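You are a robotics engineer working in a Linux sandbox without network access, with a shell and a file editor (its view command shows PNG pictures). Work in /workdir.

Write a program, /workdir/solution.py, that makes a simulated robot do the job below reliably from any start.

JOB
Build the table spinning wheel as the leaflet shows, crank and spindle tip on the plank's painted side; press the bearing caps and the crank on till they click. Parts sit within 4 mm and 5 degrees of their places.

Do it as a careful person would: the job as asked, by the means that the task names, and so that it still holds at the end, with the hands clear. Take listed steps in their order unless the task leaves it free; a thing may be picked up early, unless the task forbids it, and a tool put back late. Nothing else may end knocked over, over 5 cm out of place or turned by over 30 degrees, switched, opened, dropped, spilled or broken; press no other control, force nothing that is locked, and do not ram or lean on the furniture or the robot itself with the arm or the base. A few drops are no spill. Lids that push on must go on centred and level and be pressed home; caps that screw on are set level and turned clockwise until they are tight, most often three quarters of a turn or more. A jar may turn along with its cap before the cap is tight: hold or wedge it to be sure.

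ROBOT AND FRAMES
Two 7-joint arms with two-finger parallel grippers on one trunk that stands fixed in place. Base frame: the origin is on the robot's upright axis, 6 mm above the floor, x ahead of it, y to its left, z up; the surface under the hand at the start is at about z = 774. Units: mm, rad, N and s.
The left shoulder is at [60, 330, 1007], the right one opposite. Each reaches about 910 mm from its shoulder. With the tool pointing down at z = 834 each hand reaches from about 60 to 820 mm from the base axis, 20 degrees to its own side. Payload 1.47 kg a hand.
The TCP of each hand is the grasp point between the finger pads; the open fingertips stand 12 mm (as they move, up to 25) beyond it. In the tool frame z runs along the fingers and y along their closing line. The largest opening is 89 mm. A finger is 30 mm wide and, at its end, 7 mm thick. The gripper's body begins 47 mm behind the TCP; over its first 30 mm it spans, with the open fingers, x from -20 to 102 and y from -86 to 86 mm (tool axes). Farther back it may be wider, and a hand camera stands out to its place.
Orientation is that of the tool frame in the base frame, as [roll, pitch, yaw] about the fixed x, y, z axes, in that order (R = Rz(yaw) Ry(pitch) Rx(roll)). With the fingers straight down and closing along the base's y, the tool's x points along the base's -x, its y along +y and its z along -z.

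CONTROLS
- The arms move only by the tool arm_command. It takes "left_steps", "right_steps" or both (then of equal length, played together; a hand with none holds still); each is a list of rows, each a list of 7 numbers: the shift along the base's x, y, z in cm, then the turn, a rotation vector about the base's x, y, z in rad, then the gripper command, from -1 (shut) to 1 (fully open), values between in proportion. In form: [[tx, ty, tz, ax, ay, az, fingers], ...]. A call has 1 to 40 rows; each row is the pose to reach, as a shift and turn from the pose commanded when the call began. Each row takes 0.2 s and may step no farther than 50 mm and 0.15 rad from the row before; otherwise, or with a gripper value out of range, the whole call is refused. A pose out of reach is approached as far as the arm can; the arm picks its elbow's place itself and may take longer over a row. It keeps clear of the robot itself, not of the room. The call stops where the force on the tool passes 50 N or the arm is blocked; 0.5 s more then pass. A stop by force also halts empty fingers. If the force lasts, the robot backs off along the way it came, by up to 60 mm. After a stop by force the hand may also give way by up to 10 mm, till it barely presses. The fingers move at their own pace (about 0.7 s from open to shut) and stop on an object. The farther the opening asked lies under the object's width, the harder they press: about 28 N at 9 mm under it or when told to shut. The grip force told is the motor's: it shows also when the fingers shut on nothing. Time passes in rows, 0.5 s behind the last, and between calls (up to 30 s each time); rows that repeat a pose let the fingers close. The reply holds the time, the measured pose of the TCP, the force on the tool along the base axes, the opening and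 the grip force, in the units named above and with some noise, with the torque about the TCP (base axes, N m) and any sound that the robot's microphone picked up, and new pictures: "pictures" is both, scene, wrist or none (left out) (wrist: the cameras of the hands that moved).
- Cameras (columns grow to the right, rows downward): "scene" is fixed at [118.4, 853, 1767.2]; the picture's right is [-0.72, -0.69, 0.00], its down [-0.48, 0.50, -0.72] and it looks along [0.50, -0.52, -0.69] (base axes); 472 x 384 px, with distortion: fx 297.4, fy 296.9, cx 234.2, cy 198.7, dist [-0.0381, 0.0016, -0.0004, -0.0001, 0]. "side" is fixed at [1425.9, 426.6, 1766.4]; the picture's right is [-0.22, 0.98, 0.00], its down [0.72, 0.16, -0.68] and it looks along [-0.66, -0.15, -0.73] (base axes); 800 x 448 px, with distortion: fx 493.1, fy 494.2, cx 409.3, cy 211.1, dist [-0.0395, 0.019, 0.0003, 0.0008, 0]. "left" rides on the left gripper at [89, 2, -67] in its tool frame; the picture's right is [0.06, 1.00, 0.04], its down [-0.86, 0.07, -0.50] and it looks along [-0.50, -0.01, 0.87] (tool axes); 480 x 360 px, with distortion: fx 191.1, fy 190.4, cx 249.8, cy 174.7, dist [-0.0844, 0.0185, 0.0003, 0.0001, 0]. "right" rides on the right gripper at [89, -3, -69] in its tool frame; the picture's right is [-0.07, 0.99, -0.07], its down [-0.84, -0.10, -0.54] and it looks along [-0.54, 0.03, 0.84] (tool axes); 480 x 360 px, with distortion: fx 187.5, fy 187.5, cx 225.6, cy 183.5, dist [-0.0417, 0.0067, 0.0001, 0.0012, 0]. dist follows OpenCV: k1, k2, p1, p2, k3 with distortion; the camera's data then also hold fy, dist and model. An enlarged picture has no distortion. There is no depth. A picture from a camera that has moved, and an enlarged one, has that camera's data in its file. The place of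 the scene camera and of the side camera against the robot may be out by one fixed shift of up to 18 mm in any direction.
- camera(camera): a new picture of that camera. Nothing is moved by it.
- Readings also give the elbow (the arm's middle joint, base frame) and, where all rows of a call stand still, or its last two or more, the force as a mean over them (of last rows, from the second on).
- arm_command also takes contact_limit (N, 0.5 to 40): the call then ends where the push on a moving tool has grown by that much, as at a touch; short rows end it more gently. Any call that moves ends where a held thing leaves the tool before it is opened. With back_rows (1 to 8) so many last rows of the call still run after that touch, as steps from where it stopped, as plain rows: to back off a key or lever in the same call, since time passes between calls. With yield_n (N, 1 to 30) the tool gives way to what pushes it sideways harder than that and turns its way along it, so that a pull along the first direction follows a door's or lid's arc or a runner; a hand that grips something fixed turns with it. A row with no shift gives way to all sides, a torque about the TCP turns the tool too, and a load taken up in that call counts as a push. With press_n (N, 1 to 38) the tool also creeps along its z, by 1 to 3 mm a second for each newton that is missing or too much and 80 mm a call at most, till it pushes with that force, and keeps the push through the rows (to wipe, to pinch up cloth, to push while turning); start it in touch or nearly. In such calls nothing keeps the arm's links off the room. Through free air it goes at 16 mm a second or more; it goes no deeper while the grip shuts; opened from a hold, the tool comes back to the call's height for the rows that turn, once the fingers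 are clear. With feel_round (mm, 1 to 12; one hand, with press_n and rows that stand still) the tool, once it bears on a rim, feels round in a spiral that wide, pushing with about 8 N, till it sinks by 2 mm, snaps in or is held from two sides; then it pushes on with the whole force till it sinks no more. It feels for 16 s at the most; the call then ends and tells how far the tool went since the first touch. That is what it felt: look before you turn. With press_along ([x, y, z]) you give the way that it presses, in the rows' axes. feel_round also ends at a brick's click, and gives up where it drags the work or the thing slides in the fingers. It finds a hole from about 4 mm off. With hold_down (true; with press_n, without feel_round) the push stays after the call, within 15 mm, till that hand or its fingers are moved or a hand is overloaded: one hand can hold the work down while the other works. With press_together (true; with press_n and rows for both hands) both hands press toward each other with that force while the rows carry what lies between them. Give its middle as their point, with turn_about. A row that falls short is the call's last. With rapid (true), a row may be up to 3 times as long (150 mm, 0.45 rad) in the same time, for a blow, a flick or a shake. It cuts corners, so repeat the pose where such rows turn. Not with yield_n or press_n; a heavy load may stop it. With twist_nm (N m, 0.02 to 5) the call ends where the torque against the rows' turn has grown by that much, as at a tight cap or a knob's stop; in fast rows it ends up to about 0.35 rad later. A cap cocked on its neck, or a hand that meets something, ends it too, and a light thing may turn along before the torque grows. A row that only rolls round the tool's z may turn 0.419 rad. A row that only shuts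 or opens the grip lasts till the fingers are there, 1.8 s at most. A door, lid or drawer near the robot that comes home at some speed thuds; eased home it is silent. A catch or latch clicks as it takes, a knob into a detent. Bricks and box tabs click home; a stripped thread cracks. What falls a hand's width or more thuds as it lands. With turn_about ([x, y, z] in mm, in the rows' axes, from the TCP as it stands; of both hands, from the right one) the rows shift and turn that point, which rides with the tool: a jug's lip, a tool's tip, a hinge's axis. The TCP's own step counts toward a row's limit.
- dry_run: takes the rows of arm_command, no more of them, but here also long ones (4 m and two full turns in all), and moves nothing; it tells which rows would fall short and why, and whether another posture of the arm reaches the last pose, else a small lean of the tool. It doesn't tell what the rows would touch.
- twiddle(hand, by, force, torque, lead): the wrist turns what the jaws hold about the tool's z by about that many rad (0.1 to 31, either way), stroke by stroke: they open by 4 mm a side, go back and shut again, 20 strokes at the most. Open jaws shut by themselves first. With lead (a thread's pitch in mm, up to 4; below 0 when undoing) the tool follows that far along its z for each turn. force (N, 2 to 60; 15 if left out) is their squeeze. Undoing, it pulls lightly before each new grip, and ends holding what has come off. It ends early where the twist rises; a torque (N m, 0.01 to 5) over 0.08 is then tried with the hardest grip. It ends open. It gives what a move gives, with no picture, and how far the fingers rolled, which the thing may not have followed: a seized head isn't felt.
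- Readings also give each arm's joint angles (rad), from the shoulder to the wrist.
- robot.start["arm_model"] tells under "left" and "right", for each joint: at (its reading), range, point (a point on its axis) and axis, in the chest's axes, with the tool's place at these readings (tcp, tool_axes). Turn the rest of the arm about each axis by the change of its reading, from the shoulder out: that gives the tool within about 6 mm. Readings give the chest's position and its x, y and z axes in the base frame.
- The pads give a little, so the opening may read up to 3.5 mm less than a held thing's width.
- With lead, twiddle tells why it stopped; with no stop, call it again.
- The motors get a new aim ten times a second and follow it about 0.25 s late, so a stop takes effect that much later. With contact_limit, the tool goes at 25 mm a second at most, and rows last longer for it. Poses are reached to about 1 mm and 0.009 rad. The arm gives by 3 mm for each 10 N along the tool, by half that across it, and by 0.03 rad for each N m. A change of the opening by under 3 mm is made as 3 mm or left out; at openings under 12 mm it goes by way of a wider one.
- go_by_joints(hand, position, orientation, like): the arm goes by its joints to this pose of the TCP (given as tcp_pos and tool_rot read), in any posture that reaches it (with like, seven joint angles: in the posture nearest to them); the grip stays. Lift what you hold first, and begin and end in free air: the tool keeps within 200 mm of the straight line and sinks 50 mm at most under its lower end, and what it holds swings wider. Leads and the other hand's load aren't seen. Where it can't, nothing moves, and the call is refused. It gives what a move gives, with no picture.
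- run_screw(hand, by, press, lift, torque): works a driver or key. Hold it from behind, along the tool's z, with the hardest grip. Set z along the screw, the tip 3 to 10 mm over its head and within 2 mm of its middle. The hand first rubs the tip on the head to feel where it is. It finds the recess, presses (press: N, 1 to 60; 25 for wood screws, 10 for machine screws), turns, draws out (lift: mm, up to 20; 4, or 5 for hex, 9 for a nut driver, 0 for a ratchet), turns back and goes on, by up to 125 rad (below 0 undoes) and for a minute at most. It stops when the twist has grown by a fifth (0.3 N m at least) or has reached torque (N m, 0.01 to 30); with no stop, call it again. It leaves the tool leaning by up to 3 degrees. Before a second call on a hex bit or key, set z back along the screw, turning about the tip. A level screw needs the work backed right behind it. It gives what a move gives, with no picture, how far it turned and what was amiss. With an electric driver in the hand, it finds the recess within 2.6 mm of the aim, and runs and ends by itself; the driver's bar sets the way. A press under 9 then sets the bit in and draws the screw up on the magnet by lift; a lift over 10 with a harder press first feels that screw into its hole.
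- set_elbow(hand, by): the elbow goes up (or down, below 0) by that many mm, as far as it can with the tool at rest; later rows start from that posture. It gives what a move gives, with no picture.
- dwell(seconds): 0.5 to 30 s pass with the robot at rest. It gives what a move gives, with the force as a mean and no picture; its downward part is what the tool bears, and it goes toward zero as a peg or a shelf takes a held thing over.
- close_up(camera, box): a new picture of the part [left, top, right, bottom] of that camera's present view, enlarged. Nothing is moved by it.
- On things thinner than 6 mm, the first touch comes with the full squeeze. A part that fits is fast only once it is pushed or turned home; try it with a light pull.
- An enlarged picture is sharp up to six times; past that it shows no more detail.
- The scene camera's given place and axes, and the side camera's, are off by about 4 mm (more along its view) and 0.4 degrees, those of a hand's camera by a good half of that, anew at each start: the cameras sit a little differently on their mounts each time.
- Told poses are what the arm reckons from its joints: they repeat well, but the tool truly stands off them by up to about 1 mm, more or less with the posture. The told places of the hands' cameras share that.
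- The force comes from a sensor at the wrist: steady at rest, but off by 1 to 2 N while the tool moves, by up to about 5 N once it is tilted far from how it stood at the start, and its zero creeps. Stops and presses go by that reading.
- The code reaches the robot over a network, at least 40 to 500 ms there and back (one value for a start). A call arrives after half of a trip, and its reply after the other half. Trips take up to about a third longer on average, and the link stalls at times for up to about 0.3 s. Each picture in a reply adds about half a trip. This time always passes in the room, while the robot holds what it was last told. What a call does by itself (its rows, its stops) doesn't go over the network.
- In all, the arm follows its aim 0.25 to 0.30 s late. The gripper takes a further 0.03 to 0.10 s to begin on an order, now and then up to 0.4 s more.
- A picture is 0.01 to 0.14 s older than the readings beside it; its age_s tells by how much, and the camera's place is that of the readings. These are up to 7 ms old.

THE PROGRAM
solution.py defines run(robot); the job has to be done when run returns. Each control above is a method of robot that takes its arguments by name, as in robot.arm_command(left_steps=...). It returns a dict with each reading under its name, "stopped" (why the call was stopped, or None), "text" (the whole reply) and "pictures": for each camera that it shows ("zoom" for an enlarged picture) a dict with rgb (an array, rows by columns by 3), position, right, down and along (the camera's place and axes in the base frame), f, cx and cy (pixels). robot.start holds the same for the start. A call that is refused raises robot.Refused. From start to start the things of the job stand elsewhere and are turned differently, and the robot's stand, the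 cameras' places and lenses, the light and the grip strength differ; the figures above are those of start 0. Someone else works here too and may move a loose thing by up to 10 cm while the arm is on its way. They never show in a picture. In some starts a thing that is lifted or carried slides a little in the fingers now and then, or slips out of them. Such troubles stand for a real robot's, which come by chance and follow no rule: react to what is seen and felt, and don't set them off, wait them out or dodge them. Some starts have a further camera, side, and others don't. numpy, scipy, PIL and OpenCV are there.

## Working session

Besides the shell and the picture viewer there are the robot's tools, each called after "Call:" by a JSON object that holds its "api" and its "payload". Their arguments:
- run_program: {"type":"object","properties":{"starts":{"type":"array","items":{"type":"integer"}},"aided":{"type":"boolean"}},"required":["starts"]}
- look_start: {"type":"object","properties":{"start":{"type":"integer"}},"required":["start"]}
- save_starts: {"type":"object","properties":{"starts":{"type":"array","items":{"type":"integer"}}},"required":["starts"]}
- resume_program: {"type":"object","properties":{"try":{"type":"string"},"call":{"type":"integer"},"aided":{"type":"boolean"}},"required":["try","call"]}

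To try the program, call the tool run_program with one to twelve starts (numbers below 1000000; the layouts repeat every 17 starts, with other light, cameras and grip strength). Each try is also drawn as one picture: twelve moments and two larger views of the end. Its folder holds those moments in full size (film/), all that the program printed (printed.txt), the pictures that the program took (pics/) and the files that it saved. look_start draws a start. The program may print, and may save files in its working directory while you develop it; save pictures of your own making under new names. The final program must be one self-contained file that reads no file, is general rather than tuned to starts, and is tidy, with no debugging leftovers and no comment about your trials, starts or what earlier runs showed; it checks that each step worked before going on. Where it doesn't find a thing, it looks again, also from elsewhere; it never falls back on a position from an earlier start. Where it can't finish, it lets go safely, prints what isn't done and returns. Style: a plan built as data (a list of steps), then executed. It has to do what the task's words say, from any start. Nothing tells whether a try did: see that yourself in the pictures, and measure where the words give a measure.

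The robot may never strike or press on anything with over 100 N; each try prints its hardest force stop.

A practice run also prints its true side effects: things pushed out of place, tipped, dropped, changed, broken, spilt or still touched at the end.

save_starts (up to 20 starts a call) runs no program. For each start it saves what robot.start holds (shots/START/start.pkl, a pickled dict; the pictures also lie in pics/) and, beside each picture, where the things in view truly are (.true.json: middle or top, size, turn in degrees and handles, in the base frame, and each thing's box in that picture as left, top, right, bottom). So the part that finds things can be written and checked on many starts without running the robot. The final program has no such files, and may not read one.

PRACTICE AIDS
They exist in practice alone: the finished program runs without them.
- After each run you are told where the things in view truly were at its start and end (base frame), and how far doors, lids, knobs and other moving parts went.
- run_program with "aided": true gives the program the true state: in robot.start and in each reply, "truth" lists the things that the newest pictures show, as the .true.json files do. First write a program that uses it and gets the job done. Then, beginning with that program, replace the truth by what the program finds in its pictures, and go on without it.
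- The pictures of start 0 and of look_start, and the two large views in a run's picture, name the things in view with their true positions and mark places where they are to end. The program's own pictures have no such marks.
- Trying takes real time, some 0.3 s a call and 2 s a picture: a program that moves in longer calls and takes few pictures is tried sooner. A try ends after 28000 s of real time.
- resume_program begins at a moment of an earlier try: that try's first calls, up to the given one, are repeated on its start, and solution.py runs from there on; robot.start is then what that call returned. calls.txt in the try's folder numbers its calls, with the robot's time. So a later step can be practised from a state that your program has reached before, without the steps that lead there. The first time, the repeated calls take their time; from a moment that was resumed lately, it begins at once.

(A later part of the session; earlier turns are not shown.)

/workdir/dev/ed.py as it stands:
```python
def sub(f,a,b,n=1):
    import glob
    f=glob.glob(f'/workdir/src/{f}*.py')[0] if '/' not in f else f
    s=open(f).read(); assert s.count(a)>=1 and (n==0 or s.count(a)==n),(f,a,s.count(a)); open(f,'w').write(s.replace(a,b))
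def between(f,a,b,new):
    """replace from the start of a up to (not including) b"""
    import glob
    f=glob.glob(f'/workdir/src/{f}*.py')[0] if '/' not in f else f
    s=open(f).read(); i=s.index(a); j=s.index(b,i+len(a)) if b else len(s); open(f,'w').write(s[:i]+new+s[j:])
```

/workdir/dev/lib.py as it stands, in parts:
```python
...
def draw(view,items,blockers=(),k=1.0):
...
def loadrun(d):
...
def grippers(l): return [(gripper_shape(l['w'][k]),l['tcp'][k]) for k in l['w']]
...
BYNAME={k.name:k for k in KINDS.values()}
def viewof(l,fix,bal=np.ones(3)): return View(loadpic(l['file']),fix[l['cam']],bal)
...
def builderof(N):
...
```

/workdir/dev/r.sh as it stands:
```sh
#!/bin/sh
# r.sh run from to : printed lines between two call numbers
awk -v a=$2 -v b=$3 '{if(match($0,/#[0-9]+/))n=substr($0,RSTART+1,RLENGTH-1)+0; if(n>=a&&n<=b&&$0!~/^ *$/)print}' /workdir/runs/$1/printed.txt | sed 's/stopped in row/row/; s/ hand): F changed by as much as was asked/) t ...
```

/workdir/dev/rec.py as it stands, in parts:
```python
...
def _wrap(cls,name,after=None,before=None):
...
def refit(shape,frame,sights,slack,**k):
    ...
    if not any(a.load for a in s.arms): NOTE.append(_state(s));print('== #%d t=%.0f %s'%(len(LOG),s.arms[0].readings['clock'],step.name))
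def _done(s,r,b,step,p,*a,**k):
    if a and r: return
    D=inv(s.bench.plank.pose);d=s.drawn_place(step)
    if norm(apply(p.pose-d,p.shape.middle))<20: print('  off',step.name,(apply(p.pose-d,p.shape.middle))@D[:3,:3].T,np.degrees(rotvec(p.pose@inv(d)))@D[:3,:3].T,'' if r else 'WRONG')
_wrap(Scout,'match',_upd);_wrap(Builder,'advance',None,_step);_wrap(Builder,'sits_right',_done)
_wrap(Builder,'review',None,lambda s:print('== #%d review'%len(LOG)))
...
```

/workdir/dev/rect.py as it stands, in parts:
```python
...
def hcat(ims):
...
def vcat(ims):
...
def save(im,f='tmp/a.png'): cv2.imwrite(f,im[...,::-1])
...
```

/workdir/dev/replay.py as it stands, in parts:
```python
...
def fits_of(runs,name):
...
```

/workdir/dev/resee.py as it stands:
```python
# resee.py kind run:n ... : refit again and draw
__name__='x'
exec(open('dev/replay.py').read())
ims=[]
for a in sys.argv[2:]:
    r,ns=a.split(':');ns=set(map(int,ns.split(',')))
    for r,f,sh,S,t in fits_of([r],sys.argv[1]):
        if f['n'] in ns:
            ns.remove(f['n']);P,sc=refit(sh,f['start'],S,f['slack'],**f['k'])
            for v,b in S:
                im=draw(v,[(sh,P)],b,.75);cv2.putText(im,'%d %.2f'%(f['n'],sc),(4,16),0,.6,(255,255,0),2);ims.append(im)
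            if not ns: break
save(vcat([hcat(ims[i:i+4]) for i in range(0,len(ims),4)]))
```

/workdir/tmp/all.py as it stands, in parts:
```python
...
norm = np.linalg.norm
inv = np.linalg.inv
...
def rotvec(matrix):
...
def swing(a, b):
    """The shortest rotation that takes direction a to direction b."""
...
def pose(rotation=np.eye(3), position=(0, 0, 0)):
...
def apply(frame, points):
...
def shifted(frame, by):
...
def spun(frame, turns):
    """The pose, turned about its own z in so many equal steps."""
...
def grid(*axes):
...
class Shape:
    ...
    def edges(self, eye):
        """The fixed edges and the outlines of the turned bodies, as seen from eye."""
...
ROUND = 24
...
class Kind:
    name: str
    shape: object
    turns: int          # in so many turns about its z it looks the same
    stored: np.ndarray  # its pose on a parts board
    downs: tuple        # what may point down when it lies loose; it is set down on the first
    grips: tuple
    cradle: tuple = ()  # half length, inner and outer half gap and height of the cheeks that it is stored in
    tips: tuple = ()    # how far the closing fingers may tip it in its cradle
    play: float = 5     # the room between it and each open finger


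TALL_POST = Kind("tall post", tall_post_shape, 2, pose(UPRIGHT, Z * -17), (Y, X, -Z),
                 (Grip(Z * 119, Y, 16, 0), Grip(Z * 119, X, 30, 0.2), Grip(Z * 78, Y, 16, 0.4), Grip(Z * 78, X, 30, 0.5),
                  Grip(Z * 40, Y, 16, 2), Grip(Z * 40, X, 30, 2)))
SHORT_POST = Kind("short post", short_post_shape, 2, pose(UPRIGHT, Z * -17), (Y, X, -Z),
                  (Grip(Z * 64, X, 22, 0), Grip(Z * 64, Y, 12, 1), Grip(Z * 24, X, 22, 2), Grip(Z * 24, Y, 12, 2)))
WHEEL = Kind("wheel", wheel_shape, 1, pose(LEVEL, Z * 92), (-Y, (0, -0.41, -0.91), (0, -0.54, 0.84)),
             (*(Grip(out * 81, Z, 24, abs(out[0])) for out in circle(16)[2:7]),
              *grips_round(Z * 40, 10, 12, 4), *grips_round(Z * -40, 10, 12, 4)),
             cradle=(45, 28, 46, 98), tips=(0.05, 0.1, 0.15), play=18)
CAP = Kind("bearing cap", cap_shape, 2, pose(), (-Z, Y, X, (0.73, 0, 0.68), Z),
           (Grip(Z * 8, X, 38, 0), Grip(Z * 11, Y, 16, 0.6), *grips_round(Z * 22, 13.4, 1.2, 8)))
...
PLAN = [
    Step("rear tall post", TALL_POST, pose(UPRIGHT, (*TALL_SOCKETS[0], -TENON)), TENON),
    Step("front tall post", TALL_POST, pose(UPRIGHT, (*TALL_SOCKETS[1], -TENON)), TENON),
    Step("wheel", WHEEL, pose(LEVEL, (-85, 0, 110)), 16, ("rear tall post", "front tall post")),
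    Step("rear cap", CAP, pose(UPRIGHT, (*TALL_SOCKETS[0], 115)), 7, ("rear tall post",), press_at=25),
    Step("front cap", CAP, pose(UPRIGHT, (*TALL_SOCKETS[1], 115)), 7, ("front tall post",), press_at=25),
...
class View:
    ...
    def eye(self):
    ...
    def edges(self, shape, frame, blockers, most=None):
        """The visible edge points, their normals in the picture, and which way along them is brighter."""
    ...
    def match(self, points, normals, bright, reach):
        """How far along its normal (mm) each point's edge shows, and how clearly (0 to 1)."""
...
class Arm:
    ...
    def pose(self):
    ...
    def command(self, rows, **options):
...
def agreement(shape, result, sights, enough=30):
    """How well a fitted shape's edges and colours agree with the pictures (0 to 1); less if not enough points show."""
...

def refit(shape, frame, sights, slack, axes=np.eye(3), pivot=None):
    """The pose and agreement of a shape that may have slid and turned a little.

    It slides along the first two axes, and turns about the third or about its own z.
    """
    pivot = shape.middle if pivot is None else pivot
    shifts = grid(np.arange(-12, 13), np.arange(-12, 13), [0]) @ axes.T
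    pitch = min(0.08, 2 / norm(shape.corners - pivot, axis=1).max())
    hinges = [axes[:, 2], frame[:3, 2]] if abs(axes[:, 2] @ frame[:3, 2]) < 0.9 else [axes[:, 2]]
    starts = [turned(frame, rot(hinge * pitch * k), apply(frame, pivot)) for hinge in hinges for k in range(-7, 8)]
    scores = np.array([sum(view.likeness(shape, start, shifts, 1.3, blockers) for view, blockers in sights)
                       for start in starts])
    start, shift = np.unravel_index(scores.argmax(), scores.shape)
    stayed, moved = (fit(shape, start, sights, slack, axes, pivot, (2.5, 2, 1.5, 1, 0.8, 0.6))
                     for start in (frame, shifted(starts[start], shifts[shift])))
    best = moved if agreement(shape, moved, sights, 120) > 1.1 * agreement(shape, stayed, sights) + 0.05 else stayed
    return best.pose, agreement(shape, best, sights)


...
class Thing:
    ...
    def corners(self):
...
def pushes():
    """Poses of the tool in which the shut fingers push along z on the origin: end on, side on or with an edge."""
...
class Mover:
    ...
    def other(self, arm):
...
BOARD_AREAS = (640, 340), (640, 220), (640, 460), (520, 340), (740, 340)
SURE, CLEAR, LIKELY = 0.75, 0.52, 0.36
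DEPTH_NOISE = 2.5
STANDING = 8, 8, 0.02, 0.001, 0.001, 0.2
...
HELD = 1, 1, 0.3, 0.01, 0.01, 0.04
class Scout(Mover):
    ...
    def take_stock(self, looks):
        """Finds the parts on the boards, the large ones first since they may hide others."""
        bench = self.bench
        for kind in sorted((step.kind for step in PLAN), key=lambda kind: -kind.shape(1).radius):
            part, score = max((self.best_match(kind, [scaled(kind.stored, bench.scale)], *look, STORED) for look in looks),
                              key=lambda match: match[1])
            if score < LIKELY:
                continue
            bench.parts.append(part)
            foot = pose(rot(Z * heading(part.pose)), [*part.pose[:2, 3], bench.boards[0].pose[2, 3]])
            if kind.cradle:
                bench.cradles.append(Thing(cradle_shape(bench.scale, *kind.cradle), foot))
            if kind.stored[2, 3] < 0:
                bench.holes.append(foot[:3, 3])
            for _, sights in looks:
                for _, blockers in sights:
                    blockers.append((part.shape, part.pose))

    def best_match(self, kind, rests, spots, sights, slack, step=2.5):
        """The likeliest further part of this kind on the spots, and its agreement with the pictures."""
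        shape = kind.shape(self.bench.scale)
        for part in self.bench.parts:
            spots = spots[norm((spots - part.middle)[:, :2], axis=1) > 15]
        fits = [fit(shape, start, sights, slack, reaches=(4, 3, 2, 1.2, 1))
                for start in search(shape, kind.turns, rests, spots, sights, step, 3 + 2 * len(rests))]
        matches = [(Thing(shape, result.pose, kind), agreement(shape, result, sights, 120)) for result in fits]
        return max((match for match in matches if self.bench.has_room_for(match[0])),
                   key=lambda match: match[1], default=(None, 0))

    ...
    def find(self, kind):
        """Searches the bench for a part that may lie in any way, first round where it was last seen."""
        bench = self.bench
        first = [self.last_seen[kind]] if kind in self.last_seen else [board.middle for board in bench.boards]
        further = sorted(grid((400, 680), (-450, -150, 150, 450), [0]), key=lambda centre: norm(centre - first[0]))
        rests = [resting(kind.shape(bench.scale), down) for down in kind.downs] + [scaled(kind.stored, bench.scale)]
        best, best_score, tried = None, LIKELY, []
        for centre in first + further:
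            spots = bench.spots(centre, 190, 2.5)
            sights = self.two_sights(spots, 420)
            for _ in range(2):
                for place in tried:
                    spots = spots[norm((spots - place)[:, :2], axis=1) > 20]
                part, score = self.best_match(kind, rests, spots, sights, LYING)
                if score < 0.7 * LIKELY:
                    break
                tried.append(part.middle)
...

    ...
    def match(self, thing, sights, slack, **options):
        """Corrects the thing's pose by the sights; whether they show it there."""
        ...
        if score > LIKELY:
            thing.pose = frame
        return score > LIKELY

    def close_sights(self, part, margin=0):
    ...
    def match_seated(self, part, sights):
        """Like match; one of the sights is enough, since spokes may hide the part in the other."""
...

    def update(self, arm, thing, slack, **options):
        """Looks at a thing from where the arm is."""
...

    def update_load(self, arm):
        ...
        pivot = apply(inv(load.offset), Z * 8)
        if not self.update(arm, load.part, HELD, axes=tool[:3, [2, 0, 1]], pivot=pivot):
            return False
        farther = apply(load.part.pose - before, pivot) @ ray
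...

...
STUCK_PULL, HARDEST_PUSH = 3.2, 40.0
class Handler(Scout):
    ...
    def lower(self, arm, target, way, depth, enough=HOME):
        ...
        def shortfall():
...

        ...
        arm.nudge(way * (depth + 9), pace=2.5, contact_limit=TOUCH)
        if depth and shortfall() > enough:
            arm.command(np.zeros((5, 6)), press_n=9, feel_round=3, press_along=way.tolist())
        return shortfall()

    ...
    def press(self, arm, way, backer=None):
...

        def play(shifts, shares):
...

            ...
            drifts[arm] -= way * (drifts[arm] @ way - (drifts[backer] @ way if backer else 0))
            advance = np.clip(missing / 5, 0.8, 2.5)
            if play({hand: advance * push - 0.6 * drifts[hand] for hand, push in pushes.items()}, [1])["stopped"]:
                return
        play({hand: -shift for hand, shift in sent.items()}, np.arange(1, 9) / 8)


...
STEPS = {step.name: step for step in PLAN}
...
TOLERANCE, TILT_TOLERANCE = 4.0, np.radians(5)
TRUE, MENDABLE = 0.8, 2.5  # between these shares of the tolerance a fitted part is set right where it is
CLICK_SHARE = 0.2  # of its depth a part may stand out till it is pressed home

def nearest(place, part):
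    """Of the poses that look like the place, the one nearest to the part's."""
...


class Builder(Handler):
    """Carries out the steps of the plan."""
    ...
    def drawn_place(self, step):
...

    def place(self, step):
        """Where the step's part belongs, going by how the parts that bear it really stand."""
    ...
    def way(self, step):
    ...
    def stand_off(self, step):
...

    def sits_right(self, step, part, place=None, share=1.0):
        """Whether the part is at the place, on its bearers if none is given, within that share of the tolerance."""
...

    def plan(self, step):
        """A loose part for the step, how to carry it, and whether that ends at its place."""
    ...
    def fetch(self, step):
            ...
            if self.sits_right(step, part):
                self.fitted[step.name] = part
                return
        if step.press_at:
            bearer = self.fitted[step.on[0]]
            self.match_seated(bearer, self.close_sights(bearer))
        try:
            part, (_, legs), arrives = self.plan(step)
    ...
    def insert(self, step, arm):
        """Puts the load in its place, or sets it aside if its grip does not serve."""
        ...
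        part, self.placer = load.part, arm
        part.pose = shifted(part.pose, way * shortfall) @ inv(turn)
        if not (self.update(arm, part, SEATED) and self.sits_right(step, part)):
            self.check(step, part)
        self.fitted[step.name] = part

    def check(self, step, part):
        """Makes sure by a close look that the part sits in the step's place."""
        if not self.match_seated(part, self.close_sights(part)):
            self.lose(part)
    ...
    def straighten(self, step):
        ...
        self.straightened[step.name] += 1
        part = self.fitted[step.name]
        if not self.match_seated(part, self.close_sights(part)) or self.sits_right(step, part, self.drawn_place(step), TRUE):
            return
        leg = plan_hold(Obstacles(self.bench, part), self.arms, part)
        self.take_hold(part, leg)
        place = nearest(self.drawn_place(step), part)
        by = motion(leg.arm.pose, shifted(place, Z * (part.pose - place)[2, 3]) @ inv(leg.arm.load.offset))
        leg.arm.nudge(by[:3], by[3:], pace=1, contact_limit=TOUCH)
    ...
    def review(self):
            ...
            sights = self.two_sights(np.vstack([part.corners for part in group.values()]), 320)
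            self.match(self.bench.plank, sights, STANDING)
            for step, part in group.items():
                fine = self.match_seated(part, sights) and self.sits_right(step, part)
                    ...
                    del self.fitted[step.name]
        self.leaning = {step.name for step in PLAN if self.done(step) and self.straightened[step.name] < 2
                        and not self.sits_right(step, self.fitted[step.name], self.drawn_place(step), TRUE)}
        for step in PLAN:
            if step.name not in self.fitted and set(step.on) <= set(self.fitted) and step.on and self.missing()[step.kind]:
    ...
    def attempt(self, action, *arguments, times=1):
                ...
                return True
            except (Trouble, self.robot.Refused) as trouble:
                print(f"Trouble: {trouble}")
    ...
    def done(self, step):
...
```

```bash
cd /workdir && export OMP_NUM_THREADS=1 OPENBLAS_NUM_THREADS=1
cat > dev/stock.py <<'E'
exec(open('dev/lib.py').read())
def stock(run,show=None):
    D=loadrun('runs/'+run);N=D['note'][0];w=builderof(N);b=w.bench;known=b.parts;b.parts=[];b.cradles=[];b.holes=[]
    txt=open('runs/'+run+'/printed.txt').read();ns=[int(x) for x in re.findall(r'#(\d+) slab \[',txt)[:2]];looks=[]
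    for n,board in zip(ns,b.boards):
        L=[l for l in D['log'][n:] if 'file' in l][:2]
        S=[(viewof(l,N['fix'],N['bal'][l['cam']]),grippers(l)+[(t.shape,t.pose) for t in b.supports]) for l in L]
        looks.append((apply(board.pose, grid(*[np.arange(-half, half, 2.5) for half in board.shape.corners.max(0)[:2]], [0])),S))
    out=[];old=w.best_match
    def bm(kind,*a,**k):
        r=old(kind,*a,**k);out.append((kind,r));return r
    w.best_match=bm;w.take_stock(looks)
    print(run,' '.join('%s %.2f/%.2f'%(a[0].name.split()[0][:5],max(a[1][1],c[1][1]),min(a[1][1],c[1][1])) for a,c in zip(out[::2],out[1::2])),flush=True)
    return w,looks
if __name__=='__main__':
    for r in sys.argv[1:]: stock(r)
E
(python3 dev/stock.py 022_start25 022_start27 022_start28 022_start30 022_start33 022_start40 022_start43 > tmp/s1.txt 2>&1 &  python3 dev/stock.py 022_start46 021_start19 021_start23 021_start26 021_start29 021_start31 021_start32 > tmp/s2.txt 2>&1; wait); cat tmp/s1.txt tmp/s2.txt
```

```text
022_start25 wheel 0.49/0.14 dista 0.52/0.25 tall 0.50/0.17 tall 0.50/0.17 spind 0.55/0.11 short 0.46/0.32 short 0.44/0.32 crank 0.31/0.00 wool 0.54/0.16 bobbi 0.49/0.11 beari 0.58/0.17 beari 0.53/0.17
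022_start27 wheel 0.57/0.07 dista 0.53/0.23 tall 0.52/0.18 tall 0.51/0.18 spind 0.57/0.19 short 0.40/0.29 short 0.34/0.29 crank 0.54/0.00 wool 0.40/0.15 bobbi 0.34/0.18 beari 0.52/0.18 beari 0.49/0.18
022_start28 wheel 0.49/0.14 dista 0.55/0.26 tall 0.60/0.17 tall 0.57/0.17 spind 0.52/0.10 short 0.45/0.29 short 0.41/0.29 crank 0.58/0.21 wool 0.49/0.14 bobbi 0.40/0.13 beari 0.57/0.15 beari 0.57/0.15
022_start30 wheel 0.47/0.13 dista 0.60/0.27 tall 0.55/0.23 tall 0.49/0.23 spind 0.63/0.17 short 0.54/0.30 short 0.48/0.30 crank 0.62/0.19 wool 0.63/0.17 bobbi 0.49/0.18 beari 0.46/0.22 beari 0.42/0.22
022_start33 wheel 0.60/0.12 dista 0.53/0.23 tall 0.57/0.21 tall 0.55/0.21 spind 0.60/0.00 short 0.45/0.31 short 0.44/0.31 crank 0.43/0.25 wool 0.50/0.20 bobbi 0.40/0.15 beari 0.64/0.15 beari 0.62/0.15
022_start40 wheel 0.45/0.12 dista 0.66/0.26 tall 0.59/0.14 tall 0.57/0.14 spind 0.62/0.08 short 0.59/0.36 short 0.57/0.36 crank 0.68/0.29 wool 0.68/0.15 bobbi 0.51/0.18 beari 0.68/0.17 beari 0.60/0.17
022_start43 wheel 0.60/0.13 dista 0.62/0.32 tall 0.62/0.20 tall 0.56/0.20 spind 0.70/0.19 short 0.53/0.37 short 0.46/0.37 crank 0.53/0.19 wool 0.65/0.13 bobbi 0.58/0.17 beari 0.68/0.18 beari 0.67/0.18
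022_start46 wheel 0.66/0.24 dista 0.64/0.22 tall 0.59/0.20 tall 0.57/0.20 spind 0.65/0.15 short 0.53/0.34 short 0.52/0.34 crank 0.62/0.28 wool 0.56/0.18 bobbi 0.49/0.14 beari 0.66/0.15 beari 0.61/0.15
021_start19 wheel 0.57/0.17 dista 0.54/0.23 tall 0.55/0.15 tall 0.54/0.15 spind 0.53/0.11 short 0.47/0.31 short 0.45/0.31 crank 0.47/0.22 wool 0.52/0.15 bobbi 0.52/0.22 beari 0.62/0.18 beari 0.61/0.18
021_start23 wheel 0.49/0.10 dista 0.62/0.21 tall 0.56/0.17 tall 0.53/0.17 spind 0.65/0.00 short 0.53/0.31 short 0.48/0.31 crank 0.64/0.00 wool 0.69/0.14 bobbi 0.50/0.15 beari 0.59/0.00 beari 0.57/0.00
021_start26 wheel 0.56/0.10 dista 0.57/0.26 tall 0.52/0.25 tall 0.51/0.25 spind 0.71/0.10 short 0.52/0.30 short 0.47/0.30 crank 0.57/0.25 wool 0.61/0.17 bobbi 0.55/0.12 beari 0.52/0.22 beari 0.49/0.22
021_start29 wheel 0.56/0.12 dista 0.59/0.21 tall 0.47/0.18 tall 0.43/0.18 spind 0.49/0.06 short 0.42/0.34 short 0.40/0.34 crank 0.52/0.26 wool 0.44/0.15 bobbi 0.39/0.14 beari 0.53/0.13 beari 0.50/0.13
021_start31 wheel 0.60/0.09 dista 0.65/0.23 tall 0.53/0.23 tall 0.52/0.23 spind 0.72/0.14 short 0.46/0.24 short 0.44/0.24 crank 0.53/0.22 wool 0.56/0.14 bobbi 0.52/0.15 beari 0.69/0.14 beari 0.60/0.14
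021_start32 wheel 0.45/0.25 dista 0.60/0.23 tall 0.57/0.28 tall 0.53/0.28 spind 0.64/0.09 short 0.56/0.45 short 0.54/0.45 crank 0.59/0.38 wool 0.62/0.17 bobbi 0.52/0.15 beari 0.63/0.13 beari 0.62/0.13
```

```bash
cd /workdir && export OMP_NUM_THREADS=1 OPENBLAS_NUM_THREADS=1; cat > tmp/t1.py <<'E'
__name__='x'
exec(open('dev/stock.py').read())
w,looks=stock('022_start30')
caps=[p for p in w.bench.parts if p.kind is CAP];print([p.middle for p in caps])
ims=[draw(v,[(p.shape,p.pose) for p in caps],(),1.5) for v,b in looks[1][1]]
save(hcat(ims))
E
rm -f tmp/a.png; python3 tmp/t1.py
```

```text
022_start30 wheel 0.47/0.13 dista 0.60/0.27 tall 0.55/0.23 tall 0.49/0.23 spind 0.63/0.17 short 0.54/0.30 short 0.48/0.30 crank 0.62/0.19 wool 0.63/0.17 bobbi 0.49/0.18 beari 0.46/0.22 beari 0.42/0.22
[array([585.64, 353.67, 816.94]), array([816.83, 312.65, 817.06])]
```

View /workdir/tmp/a.png

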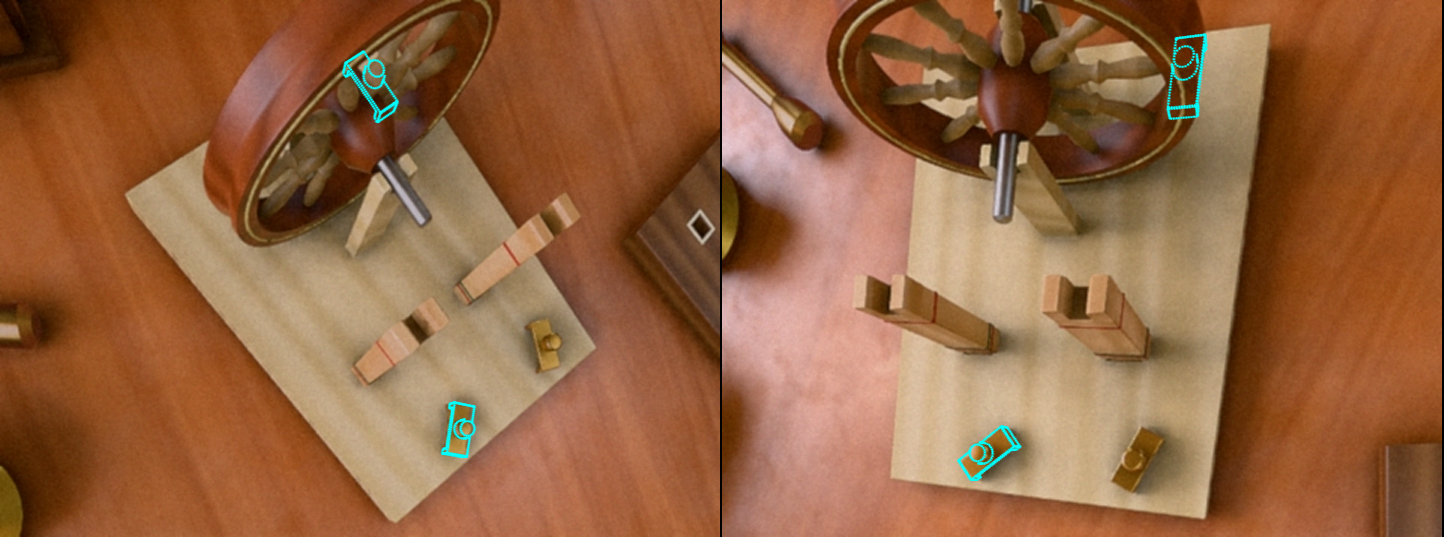

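```bash
cd /workdir && sh dev/r.sh 022_start43 95 135 | grep -iE "wheel|short"; sh dev/r.sh 022_start43 215 285 | grep -vE "HELD"; sh dev/r.sh 022_start43 434 470 | head -32; python3 dev/calls.py 022_start43 262-280 | cut -c1-120; grep -n "def wheel_shape" -A22 src/b_shapes.py; grep -n "TALL_SOCKETS" src/b_shapes.py | head -2
```

```text
 #103 short -0.9 w 15.5
== #107 t=243 wheel
 #110 see wheel 0.76 d[ 0.3 -0.1 0. ] r[-0. -0. 0.3] 
 #117 see HELD wheel 0.70 d[-0. 0.4 -0.3] r[0.1 0.3 0.1] 
 #121 see HELD wheel 0.76 d[ 0. 0.2 -0. ] r[-0.1 -0. -0.1] 
 #127 short -0.2 w 23.5
 #131 see wheel 0.71 d[ 0.1 -0.9 -0.2] r[-0. 0. -0.] 
 off wheel [ 0.4 0.2 -0.2] [ 0. -0.1 0.1] 
== #217 t=447 crank
 #221 see wheel 0.50 d[-0. -0. 0.3] r[ 0. -0.2 -0.1] 
 pick right lean [15, 38] open 24
 #223 see crank 0.46 d[0.5 0.1 0. ] r[-0. -0. 0.2] 
 handover lean [38, 60] open 33
 #236 see crank 0.52 d[-0.3 0.6 0.1] r[-0.5 -0. -1.5] 
 #253 see wheel 0.63 d[ 0.2 -0. -0. ] r[-0. 0. 0.3] 
 #257 row 9 (left) touch [0.5, -0.7, 0.2]
 #257 short -0.2 w 22.0
 #261 see crank 0.48 d[ 0.8 1.7 -0.4] r[ 1.5 -0.9 2.7] 
 off crank [ 2.2 -1.2 -0.4] [-1.5 -1.4 3.1] 
== #261 t=554 crank
 #272 heard: snap [18.3, 2.6, 0.6]
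 #267-273 pressed
== #280 t=594 rear short post
 pick left lean [0, 0] open 32
 #282 see short post 0.77 d[-0.5 0.2 -0. ] r[-0. 0. -1.2] 
 #434 see bobbin 0.78 d[ 0.2 0.1 -0.4] r[-0.3 0.2 0. ] 
 off bobbin [-0.1 -0.4 -0.4] [-0. -0.1 -0. ] 
== #434 review
 #440 slab [ 0.7 -1.4 -0. ]
 #442 slab [-0.8 -0.2 -0. ]
 #445 slab [ 0.1 -0.1 -0. ]
 #450 see plank 0.56 d[ 0.6 -1.4 0. ] r[-0. -0. 0.4] 
 #450 see tall post 0.52 d[-0.1 1. 0.1] r[ 0.3 0.1 -2.2] 
 off rear tall post [ 0.2 -0.7 0.4] [ 0. 0.1 -1.1] 
 #450 see tall post 0.25 d[0.1 0.3 0. ] r[-0.6 0.5 -0.2] 
 #450 see tall post 0.35 d[0.1 0.5 0.1] r[-0.5 0.8 -0.2] 
 #450 see tall post 0.27 d[ 7.8 1.8 -0.1] r[-0.9 -0.5 -5.1] 
 #454 see tall post 0.54 d[1. 0.8 0.3] r[ 0. 0.3 -1.3] 
 ~~~~~~^^^
 File "solution.py", line 2394, in build
 self.attempt(self.review, times=3)
 ~~~~~~~~~~~~^^^^^^^^^^^^^^^^^^^^^^
 File "solution.py", line 2374, in attempt
 action(*arguments)
 ~~~~~~^^^^^^^^^^^^
 File "solution.py", line 2456, in new
 r=old(s,*a,**k)
 File "solution.py", line 2352, in review
 if not (fine or step.name in self.clicked or self.attempt(self.check, step, part)):
 ~~~~~~~~~~~~^^^^^^^^^^^^^^^^^^^^^^^^
 File "solution.py", line 2374, in attempt
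 action(*arguments)
 ~~~~~~^^^^^^^^^^^^
 File "solution.py", line 2271, in check
 if not self.sits_right(step, part, share=MENDABLE if self.done(step) else 1):
 ~~~~~~~~~~~~~~~^^^^^^^^^^^^^^^^^^^^^^^^^^^^^^^^^^^^^^^^^^^^^^^^^^^^^^
 File "solution.py", line 2457, in new
262 l 556.2 [709.3 -117.8 945.0] F [0.2 -0.4 0.8] M [0.13 0.02 -0.04] w 0.0 22.6 2 
263 l 558.1 [733.4 -153.8 948.0] F [0.5 -0.2 1.2] M [0.19 0.05 -0.1] w 0.0 22.5 5 
264 l 560.1 [732.4 -154.1 918.5] F [-0.2 0.1 1.1] M [0.15 0.01 0.01] w 0.0 22.2 2 {'contact_limit': 5.0}
265 l 561.5 [725.4 -154.4 917.8] F [0.2 -0.1 0.8] M [0.13 0.04 -0.06] w 0.0 22.8 3 
266 l 562.9 [724.7 -154.9 917.8] F [0.2 -0.4 1.0] M [0.19 0.03 -0.03] w 0.0 22.5 3 
267 l 564.3 [724.6 -155.1 918.8] F [0.0 -0.4 1.1] M [0.18 0.03 -0.01] w 0.0 22.9 3 
268 l 565.3 [723.4 -154.7 918.7] F [2.8 0.0 1.0] M [0.16 0.01 -0.01] w 0.0 22.5 1 
268 r 565.3 [569.1 -184.5 930.2] F [-3.0 -0.2 0.0] M [-0.03 0.01 -0.03] w 0.0 22.7 1 
269 l 566.3 [722.8 -153.7 919.2] F [7.0 0.5 1.1] M [0.2 -0.01 0.04] w 0.0 22.0 1 
269 r 566.3 [569.1 -184.4 930.2] F [-7.3 -1.3 1.7] M [0.01 0.09 -0.06] w 0.0 21.7 1 
270 l 567.3 [722.6 -152.8 920.2] F [10.6 1.2 0.9] M [0.17 -0.07 0.16] w 0.0 22.1 1 
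270 r 567.3 [569.2 -184.5 930.1] F [-10.8 -1.6 3.2] M [-0.05 0.21 -0.13] w 0.0 21.9 1 
271 l 568.3 [721.5 -151.9 919.4] F [15.2 1.8 1.1] M [0.2 -0.07 0.22] w 0.0 21.6 1 
271 r 568.3 [569.0 -184.7 930.2] F [-15.2 -1.9 4.3] M [-0.07 0.21 -0.14] w 0.0 22.3 1 
272 l 569.3 [721.1 -152.5 919.7] F [18.3 2.6 0.6] M [0.12 -0.11 0.29] w 0.0 22.2 1 
272 r 569.3 [569.4 -184.7 930.2] F [-19.2 -2.9 6.2] M [-0.09 0.21 -0.16] w 0.0 21.8 1 
273 l 571.7 [724.4 -155.1 918.4] F [0.0 -0.4 1.2] M [0.19 0.02 -0.01] w 0.0 22.2 8 
273 r 571.7 [567.9 -184.9 930.0] F [0.1 -0.2 -0.3] M [0.01 0.02 -0.02] w 0.0 22.5 8 
274 l 573.1 [733.0 -154.3 919.5] F [0.2 -0.4 1.2] M [0.19 0.03 -0.02] w 0.0 22.8 3 
275 l 574.7 [732.8 -154.5 947.3] F [0.0 -0.1 0.8] M [0.13 0.02 -0.01] w 0.0 22.6 4 
276 l 576.5 [733.0 -154.5 947.3] F [-0.2 -0.5 0.7] M [0.14 0.0 0.02] w 88.8 0.1 2 
277 l 582.8 [469.6 640.3 1126.9] F [-0.1 -0.6 0.2] M [0.11 -0.01 -0.01] w 88.8 0.0 27 
278 r 584.2 [559.1 -186.2 930.4] F [0.5 -0.2 -0.3] M [0.02 0.06 -0.04] w 0.0 22.4 3 
279 r 585.7 [559.4 -186.4 932.8] F [0.0 -0.2 0.0] M [0.02 0.02 -0.01] w 0.0 22.8 3 
280 r 593.5 [469.9 -640.8 1127.5] F [-0.1 -0.2 -0.3] M [0.03 -0.01 -0.01] w 0.0 23.1 34 
188:def wheel_shape(scale):
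189-    """Origin in the hub, z toward the long end of the axle."""
190-    shape = Shape(scale, 4)
191-    out = circle(24)
192-    for a, b in zip(out, np.roll(out, 1, 0)):
193-        shape.solid([way * r + Z * z for way in (a, b) for r in (75.7, 88) for z in (-12, 12)])
194-    shape.paint(circle(60) * 88, "brown")
195-    for z in (-12, 12):
196-        shape.paint(circle(60) * 77 + Z * z, "brown")
197-        shape.ring(88, z)
198-        shape.ring(75, z)
199-        shape.ring(80.5, z, bright_out=1)
200-        shape.ring(82.5, z, bright_out=-1)
201-    for r in range(24, 75, 8):
202-        shape.paint(np.vstack([circle(r) * r + Z * z for z in (-6, 6)]), None)
203-    shape.spacing = 2
204-    shape.lathe([(9, -26), (20, -10), (20, 10), (9, 26)], "brown", rings=(0, 3))
205-    shape.lathe([(3.5, -49), (5, -47.5), (5, -26)], rings=(0,))
206-    shape.lathe([(5, 26), (5, 64.5), (3.5, 66)], rings=(2,))
207-    return shape
208-
209-
210-def cap_shape(scale):
123:TALL_SOCKETS = (-85, 36), (-85, -36)
138:    for sockets, half_x, half_y in ((TALL_SOCKETS, 11.5, 9.5), (SHORT_SOCKETS, 8.5, 7.5)):
```

```bash
cd /workdir && export OMP_NUM_THREADS=1 OPENBLAS_NUM_THREADS=1; cat > tmp/e.py <<'E'
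exec(open('dev/ed.py').read())
# look-alike poses
sub('c_','''    play: float = 5     # the room between it and each open finger
''','''    play: float = 5     # the room between it and each open finger

    def alike(self, frame, other):
        """Of the poses in which the part looks as it does at the frame, the one nearest to the other."""
        if self.turns == ROUND or self is WHEEL:
            return pose(swing(other[:3, 2], frame[:3, 2]) @ other[:3, :3], frame[:3, 3])
        return min(spun(frame, self.turns), key=lambda choice: norm(choice - other))
''')
between('m_','def nearest(place, part):','class Builder','')
sub('m_','''TRUE, MENDABLE = 0.8, 2.5''','''SOCKET_REACH = 12  # a foot that is sunk this near to a socket stands in it
TRUE, MENDABLE = 0.75, 2.5''')
sub('m_','''    def place(self, step):''','''    def footed_place(self, step, part):
        """The part's place as drawn, reckoned from the feet that it stands on, since these cover the sockets."""
        drawn = self.drawn_place(step)
        if not step.on:
            shift = (part.pose - drawn)[:3, 3] * [1, 1, 0]
            return shifted(drawn, shift * (norm(shift) < SOCKET_REACH))
        shifts = [(self.footed_place(STEPS[name], self.fitted[name]) - self.drawn_place(STEPS[name]))[:3, 3]
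                  for name in step.on if name in self.fitted]
        return shifted(drawn, np.mean(shifts or [0 * Z], axis=0))

    def place(self, step):''')
between('m_','    def sits_right(','    def plan(self','''    def is_at(self, step, part, place, share):
        """Whether the part is within that share of the tolerance of the place; it cannot truly sit too deep."""
        frame = part.kind.alike(part.pose, place)
        off = apply(frame - place, part.shape.middle) @ self.bench.plank.pose[:3, :3]
        off -= np.clip(off @ step.way, -self.stand_off(step), DEPTH_NOISE * abs(step.way[2])) * np.array(step.way)
        return norm(off) < share * TOLERANCE and norm(rotvec(frame @ inv(place))) < share * TILT_TOLERANCE

    def sits_right(self, step, part, share=1.0):
        return self.is_at(step, part, self.place(step) if step.on else self.footed_place(step, part), share)

    def stands_true(self, step):
        part = self.fitted[step.name]
        return self.is_at(step, part, self.footed_place(step, part), TRUE)

    def note_fitted(self, step, part):
        part.pose = part.kind.alike(part.pose, self.drawn_place(step))
        self.fitted[step.name] = part

''')
sub('m_','''                self.fitted[step.name] = part
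                return
''','''                return self.note_fitted(step, part)
''')
sub('m_','''        part.pose = shifted(part.pose, way * shortfall) @ inv(turn)
''','''        part.pose = shifted(part.pose, way * shortfall)
''')
sub('m_','''            self.check(step, part)
        self.fitted[step.name] = part
''','''            self.check(step, part)
        self.note_fitted(step, part)
''')
between('m_','''        part = self.fitted[step.name]
        if not self.match_seated(part, self.close_sights(part)) or''','''        leg = plan_hold''','''        part = self.fitted[step.name]
        for name in set(step.on) & set(self.fitted):
            self.look_closely(self.fitted[name])
        if not self.look_closely(part) or self.stands_true(step):
            return
        place = part.kind.alike(self.footed_place(step, part), part.pose)
''')
sub('m_','''        place = nearest(self.drawn_place(step), part)
''','')
sub('m_','''            bearer = self.fitted[step.on[0]]
            self.match_seated(bearer, self.close_sights(bearer))
''','''            self.look_closely(self.fitted[step.on[0]])
''')
sub('m_','if not self.match_seated(part, self.close_sights(part)):','if not self.look_closely(part):')
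sub('m_','''            self.match(self.bench.plank, sights, STANDING)
''','')
sub('m_','''        self.leaning = {step.name for step in PLAN if self.done(step) and self.straightened[step.name] < 2
                        and not self.sits_right(step, self.fitted[step.name], self.drawn_place(step), TRUE)}
''','''        self.leaning = {step.name for step in PLAN
                        if self.done(step) and self.straightened[step.name] < 2 and not self.stands_true(step)}
''')
sub('k_','''    def update(self, arm, thing, slack, **options):''','''    def look_closely(self, part):
        return self.match_seated(part, self.close_sights(part))

    def update(self, arm, thing, slack, **options):''')
sub('k_','''            thing.pose = frame
''','''            thing.pose = thing.kind.alike(frame, thing.pose) if thing.kind else frame
''')
# slides
sub('g_','def refit(shape, frame, sights, slack, axes=np.eye(3), pivot=None):','def refit(shape, frame, sights, slack, axes=np.eye(3), pivot=None, slide=12):')
sub('g_','grid(np.arange(-12, 13), np.arange(-12, 13), [0]) @ axes.T','grid(*[np.arange(-slide, slide + 1)] * 2, [0]) @ axes.T')
sub('k_','pivot=pivot):\n            return False','pivot=pivot, slide=LONGEST_SLIDE):\n            return False')
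sub('k_','DEPTH_NOISE = 2.5','DEPTH_NOISE, LONGEST_SLIDE = 2.5, 26')
# survey
sub('k_','SURE, CLEAR, LIKELY = 0.75, 0.52, 0.36','SURE, CLEAR, LIKELY, POSSIBLE = 0.75, 0.48, 0.36, 0.26')
sub('k_','''            if score < LIKELY:
                continue''','''            if score < POSSIBLE:
                continue''')
sub('k_','if score < 0.7 * LIKELY:','if score < POSSIBLE:')
sub('k_','''        matches = [(Thing(shape, result.pose, kind), agreement(shape, result, sights, 120)) for result in fits]
''','''        matches = []
        for result in fits:
            unhidden = sum(len(view.edges(shape, result.pose, [])[0]) for view, _ in sights)
            matches.append((Thing(shape, result.pose, kind), agreement(shape, result, sights, max(120, 0.65 * unhidden))))
''')
# insertion and pressing
sub('l_','''        if depth and shortfall() > enough:
            arm.command(np.zeros((5, 6)), press_n=9, feel_round=3, press_along=way.tolist())
''','''        for feeling in ({}, {"feel_round": 3}):
            if depth and shortfall() > enough:
                arm.command(np.zeros((8 + int(depth / 2), 6)), press_n=9, press_along=way.tolist(), **feeling)
''')
sub('l_','''            advance = np.clip(missing / 5, 0.8, 2.5)
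            if play({hand: advance * push - 0.6 * drifts[hand] for hand, push in pushes.items()}, [1])["stopped"]:
''','''            advance = np.clip(missing / 5, 0.8, 2.5)
            advances = {arm: advance, backer: advance * (missing < HARDEST_PUSH - 2)}
            if play({hand: advances[hand] * push - 0.6 * drifts[hand] for hand, push in pushes.items()}, [1])["stopped"]:
''')
sub('m_','except (Trouble, self.robot.Refused) as trouble:','except (Trouble, self.robot.Refused, ValueError, LookupError) as trouble:')
E
python3 tmp/e.py && python3 - <<'E'
import re
s=open('/workdir/dev/rec.py').read()
a=s.index('def _done(');b=s.index("_wrap(Scout,'match'")
s=s[:a]+'''def _done(s,r,b,step,p,d,share):
    if share==TRUE and r and TAG[0]!='bobbin' or share!=TRUE and r and step.name in s.fitted: return
    D=inv(s.bench.plank.pose);P=p.kind.alike(p.pose,d)
    if norm(apply(P-d,p.shape.middle))<20: print('  off',step.name,(apply(P-d,p.shape.middle))@D[:3,:3].T,np.degrees(rotvec(P@inv(d)))@D[:3,:3].T,'' if r else 'LEANS' if share==TRUE else 'WRONG')
_att=Builder.attempt
def _attempt(s,action,*a,**k):
    def act(*a):
        try: action(*a)
        except (Trouble,s.robot.Refused): raise
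        except Exception: print(_tb.format_exc()[-700:]);raise
    return _att(s,act,*a,**k)
Builder.attempt=_attempt
'''+s[b:]
s=s.replace("_wrap(Builder,'sits_right',_done)","_wrap(Builder,'is_at',_done)")
open('/workdir/dev/rec.py','w').write(s)
E
cat > dev/held.py <<'E'
# replay all HELD fits with the present refit; print those that change
__name__='x'
exec(open('dev/replay.py').read())
for name in BYNAME:
    for r,f,sh,S,t in fits_of(sys.argv[1:],name):
        if 'axes' not in f['k']: continue
        k=dict(f['k'],slide=LONGEST_SLIDE);P,sc=refit(sh,f['start'],S,HELD,**k);P=BYNAME[name].alike(P,f['start']);A=k['axes'][:,[1,2,0]]
        if norm(apply(P-f['end'],sh.middle))>1 or sc<.5 or norm(apply(P-f['start'],k['pivot']))>4: print(r[-2:],f['n'],name,'%.2f>%.2f'%(f['score'],sc),(apply(f['end']-f['start'],k['pivot'])@A).round(),(apply(P-f['start'],k['pivot'])@A).round(),(np.degrees(rotvec(P@inv(f['start'])))@A).round(),flush=True)
E
(python3 dev/held.py 022_start25 022_start27 022_start28 022_start30 022_start33 > tmp/s1.txt 2>&1 &  python3 dev/held.py 022_start40 022_start43 022_start46 021_start31 021_start26 > tmp/s2.txt 2>&1; wait); cat tmp/s1.txt tmp/s2.txt
```

```text
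33 70 tall post 0.45>0.56 [-0. -0. -1.] [-1.  0. 19.] [-0.  0. -3.]
33 77 tall post 0.49>0.51 [ 8. -0.  8.] [-1.  0. 20.] [-0.  0. -3.]
33 84 tall post 0.73>0.73 [-7.  0. 11.] [-7.  0. 11.] [-0.  7.  0.]
25 331 crank 0.49>0.49 [-0.  0.  0.] [-0.  0.  0.] [-0.  0. -0.]
30 364 crank 0.49>0.50 [0. 0. 0.] [0. 0. 0.] [-0.  0.  0.]
25 434 spindle 0.41>0.40 [-1.  0.  1.] [-1.  0.  1.] [ 0. -0. -0.]
27 436 spindle 0.49>0.49 [-0.  0.  0.] [-0.  0.  0.] [-0.  1.  0.]
28 408 spindle 0.47>0.47 [-2. -0.  1.] [-2. -0.  1.] [ 0. -0. -0.]
33 335 spindle 0.46>0.47 [-1.  0.  0.] [-1.  0.  0.] [-0.  0.  0.]
25 517 wool cone 0.39>0.39 [ 0. -0.  0.] [ 0. -0.  0.] [ 0. -1. -0.]
27 485 wool cone 0.45>0.45 [ 0. -0. -0.] [ 0. -0. -0.] [-0.  0. -0.]
27 488 wool cone 0.48>0.48 [ 0.  0. -0.] [ 0.  0. -0.] [0. 0. 0.]
28 456 wool cone 0.46>0.45 [ 1.  0. -0.] [ 1.  0. -0.] [0. 0. 0.]
30 556 wool cone 0.49>0.49 [ 1.  0. -1.] [ 1.  0. -1.] [1. 0. 0.]
30 559 wool cone 0.50>0.50 [0. 0. 0.] [0. 0. 0.] [-0. -1. -0.]
33 386 wool cone 0.43>0.43 [ 1. -0. -0.] [ 1. -0. -0.] [-0.  0. -0.]
33 389 wool cone 0.47>0.49 [ 1.  0. -0.] [0. 0. 0.] [0. 0. 0.]
40 96 tall post 0.50>0.78 [ 1. -0. 13.] [-6. -0. 20.] [ 1. -0.  0.]
40 103 tall post 0.80>0.80 [-6. -0.  6.] [-6. -0.  6.] [0. 2. 0.]
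43 349 spindle 0.39>0.39 [-0.  1.  0.] [-0.  1.  0.] [-0.  1.  0.]
31 404 spindle 0.49>0.49 [-0. -0.  1.] [-0. -0.  1.] [-0.  0. -0.]
31 427 distaff 0.70>0.62 [ 2.  0. -2.] [ 0.  0. -0.] [-0. -1.  0.]
40 408 wool cone 0.42>0.42 [ 1.  0. -0.] [ 1.  0. -0.] [ 0. -0.  0.]
```

```bash
cd /workdir && export OMP_NUM_THREADS=1 OPENBLAS_NUM_THREADS=1; sed -i "s/P,sc=refit(sh,f\['start'\],S,f\['slack'\],\*\*f\['k'\])/P,sc=refit(sh,f['start'],S,f['slack'],**(dict(f['k'],slide=26) if 'axes' in f['k'] else f['k']))/" dev/resee.py; rm -f tmp/a.png; python3 dev/resee.py "tall post" 022_start33:70,84 022_start40:96; cp tmp/a.png tmp/a1.png; python3 dev/resee.py spindle 022_start25:434 022_start43:349 022_start33:335 022_start28:408; cp tmp/a.png tmp/a2.png; python3 dev/resee.py "wool cone" 022_start25:517 022_start40:408 022_start33:386 022_start27:485; python3 -c "
import sys;sys.path.insert(0,'dev')
from rect import *;import cv2
save(vcat([cv2.imread('tmp/%s.png'%n)[...,::-1] for n in('a1','a2','a')]))"; sed -n '/^def spindle_shape/,$p' src/b_shapes.py; sed -n '1,120p' src/b_shapes.py | grep -n "def lathe" -A24
```

```text
def spindle_shape(scale):
    """Origin in the whorl, z toward the tip."""
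    shape = Shape(scale)
    shape.lathe([(2, -41), (3, -39), (3, -19)], rings=(0,))
    shape.lathe([(7, -19), (13, -12.9), (13, -4), (10, 0), (13, 4), (13, 12.9), (7, 19)], "green", rings=(0, 1, 5, 6))
    shape.lathe([(3, 19), (3, 42)])
    shape.lathe([(3.5, 42), (6.3, 46), (7.7, 54), (6.3, 63), (3.2, 72)], "white", rings=(0, 4))
    shape.lathe([(3, 72), (3, 76), (1.7, 86)], rings=(2,))
    return shape


def distaff_shape(scale):
    shape = Shape(scale)
    shape.lathe([(4, 0), (6, 3), (6, TENON)], "wood", rings=(0,))
    shape.lathe([(11, TENON), (11, 20), (7, 26), (8.6, 48), (6.9, 110), (12, 115), (12, 119)], "wood", rings=(0, 1, 5, 6))
    shape.lathe([(5, 119), (5, 161), (2, 165)], "wood", rings=(0, 2))
    for z in (45, 52):
        shape.paint(circle(24) * 8.8 + Z * z, "red")
        for side in (-1, 1):
            shape.ring(8.6, z + 0.9 * side, bright_up=side)
    return shape


def cone_shape(scale):
    shape = Shape(scale)
    shape.lathe([(15.5, 0), (21.5, 9), (23, 18), (22, 27), (19, 40), (13, 53), (9, 58)], "white", rings=(0,))
    shape.paint(circle(60) * 23.6 + Z * 27, "red")
    shape.ring(24.4, 26.6)
    shape.ring(6.5, 0, bright_out=1)
    shape.ring(5.4, 58, bright_out=1)
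    return shape


def bobbin_shape(scale):
    shape = Shape(scale)
    shape.lathe([(15.7, 4), (15.7, 42)], "blue", rings=(0, 1))
    for z, end in ((0, 0), (42, 46)):
        shape.lathe([(17, z), (17, z + 4)], "wood", rings=(0, 1))
        shape.paint(circle(24) * 11 + Z * end, "wood")
        shape.ring(6, end, bright_out=1)
    return shape


81:    def lathe(self, profile, colour=None, rings=(), at=(0, 0)):
82-        """A body turned about z from its profile (r, z); rings are the profile's sharp corners."""
83-        for a, b in zip(profile, profile[1:]):
84-            self.solid(np.vstack([circle(12) * r + [*at, z] for r, z in (a, b)]))
85-            way = unit(np.subtract(b, a))
86-            rows = [[*np.array([*at, z, r]) * self.scale, *way] for r, z in self.between(a, b)]
87-            self.flanks = np.vstack([self.flanks, rows])
88-            for r, z in self.between(a, b, 2 * self.spacing):
89-                self.paint(circle(max(6, round(PI * r / self.spacing))) * r + [*at, z], colour)
90-        for index in rings:
91-            self.ring(*profile[index], at)
92-
93-    def edges(self, eye):
94-        """The fixed edges and the outlines of the turned bodies, as seen from eye."""
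95-        base, (r, dr, dz) = self.flanks[:, :3], self.flanks[:, 3:].T
96-        to_eye = eye - base
97-        cosine = (r + dr / dz * to_eye[:, 2]) / np.maximum(norm(to_eye[:, :2], axis=1), 1e-6)
98-        rows = [self.lines]
99-        for side in (-1, 1):
100-            turn = np.arctan2(to_eye[:, 1], to_eye[:, 0]) + side * np.arccos(np.clip(cosine, -1, 1))
101-            out = np.stack([np.cos(turn), np.sin(turn), 0 * turn], 1)
102-            flank = np.hstack([base + out * r[:, None], out * dr[:, None] + np.outer(dz, Z), 0 * out])
103-            rows.append(flank[abs(cosine) < 0.97])
104-        return np.vstack(rows)
105-
```

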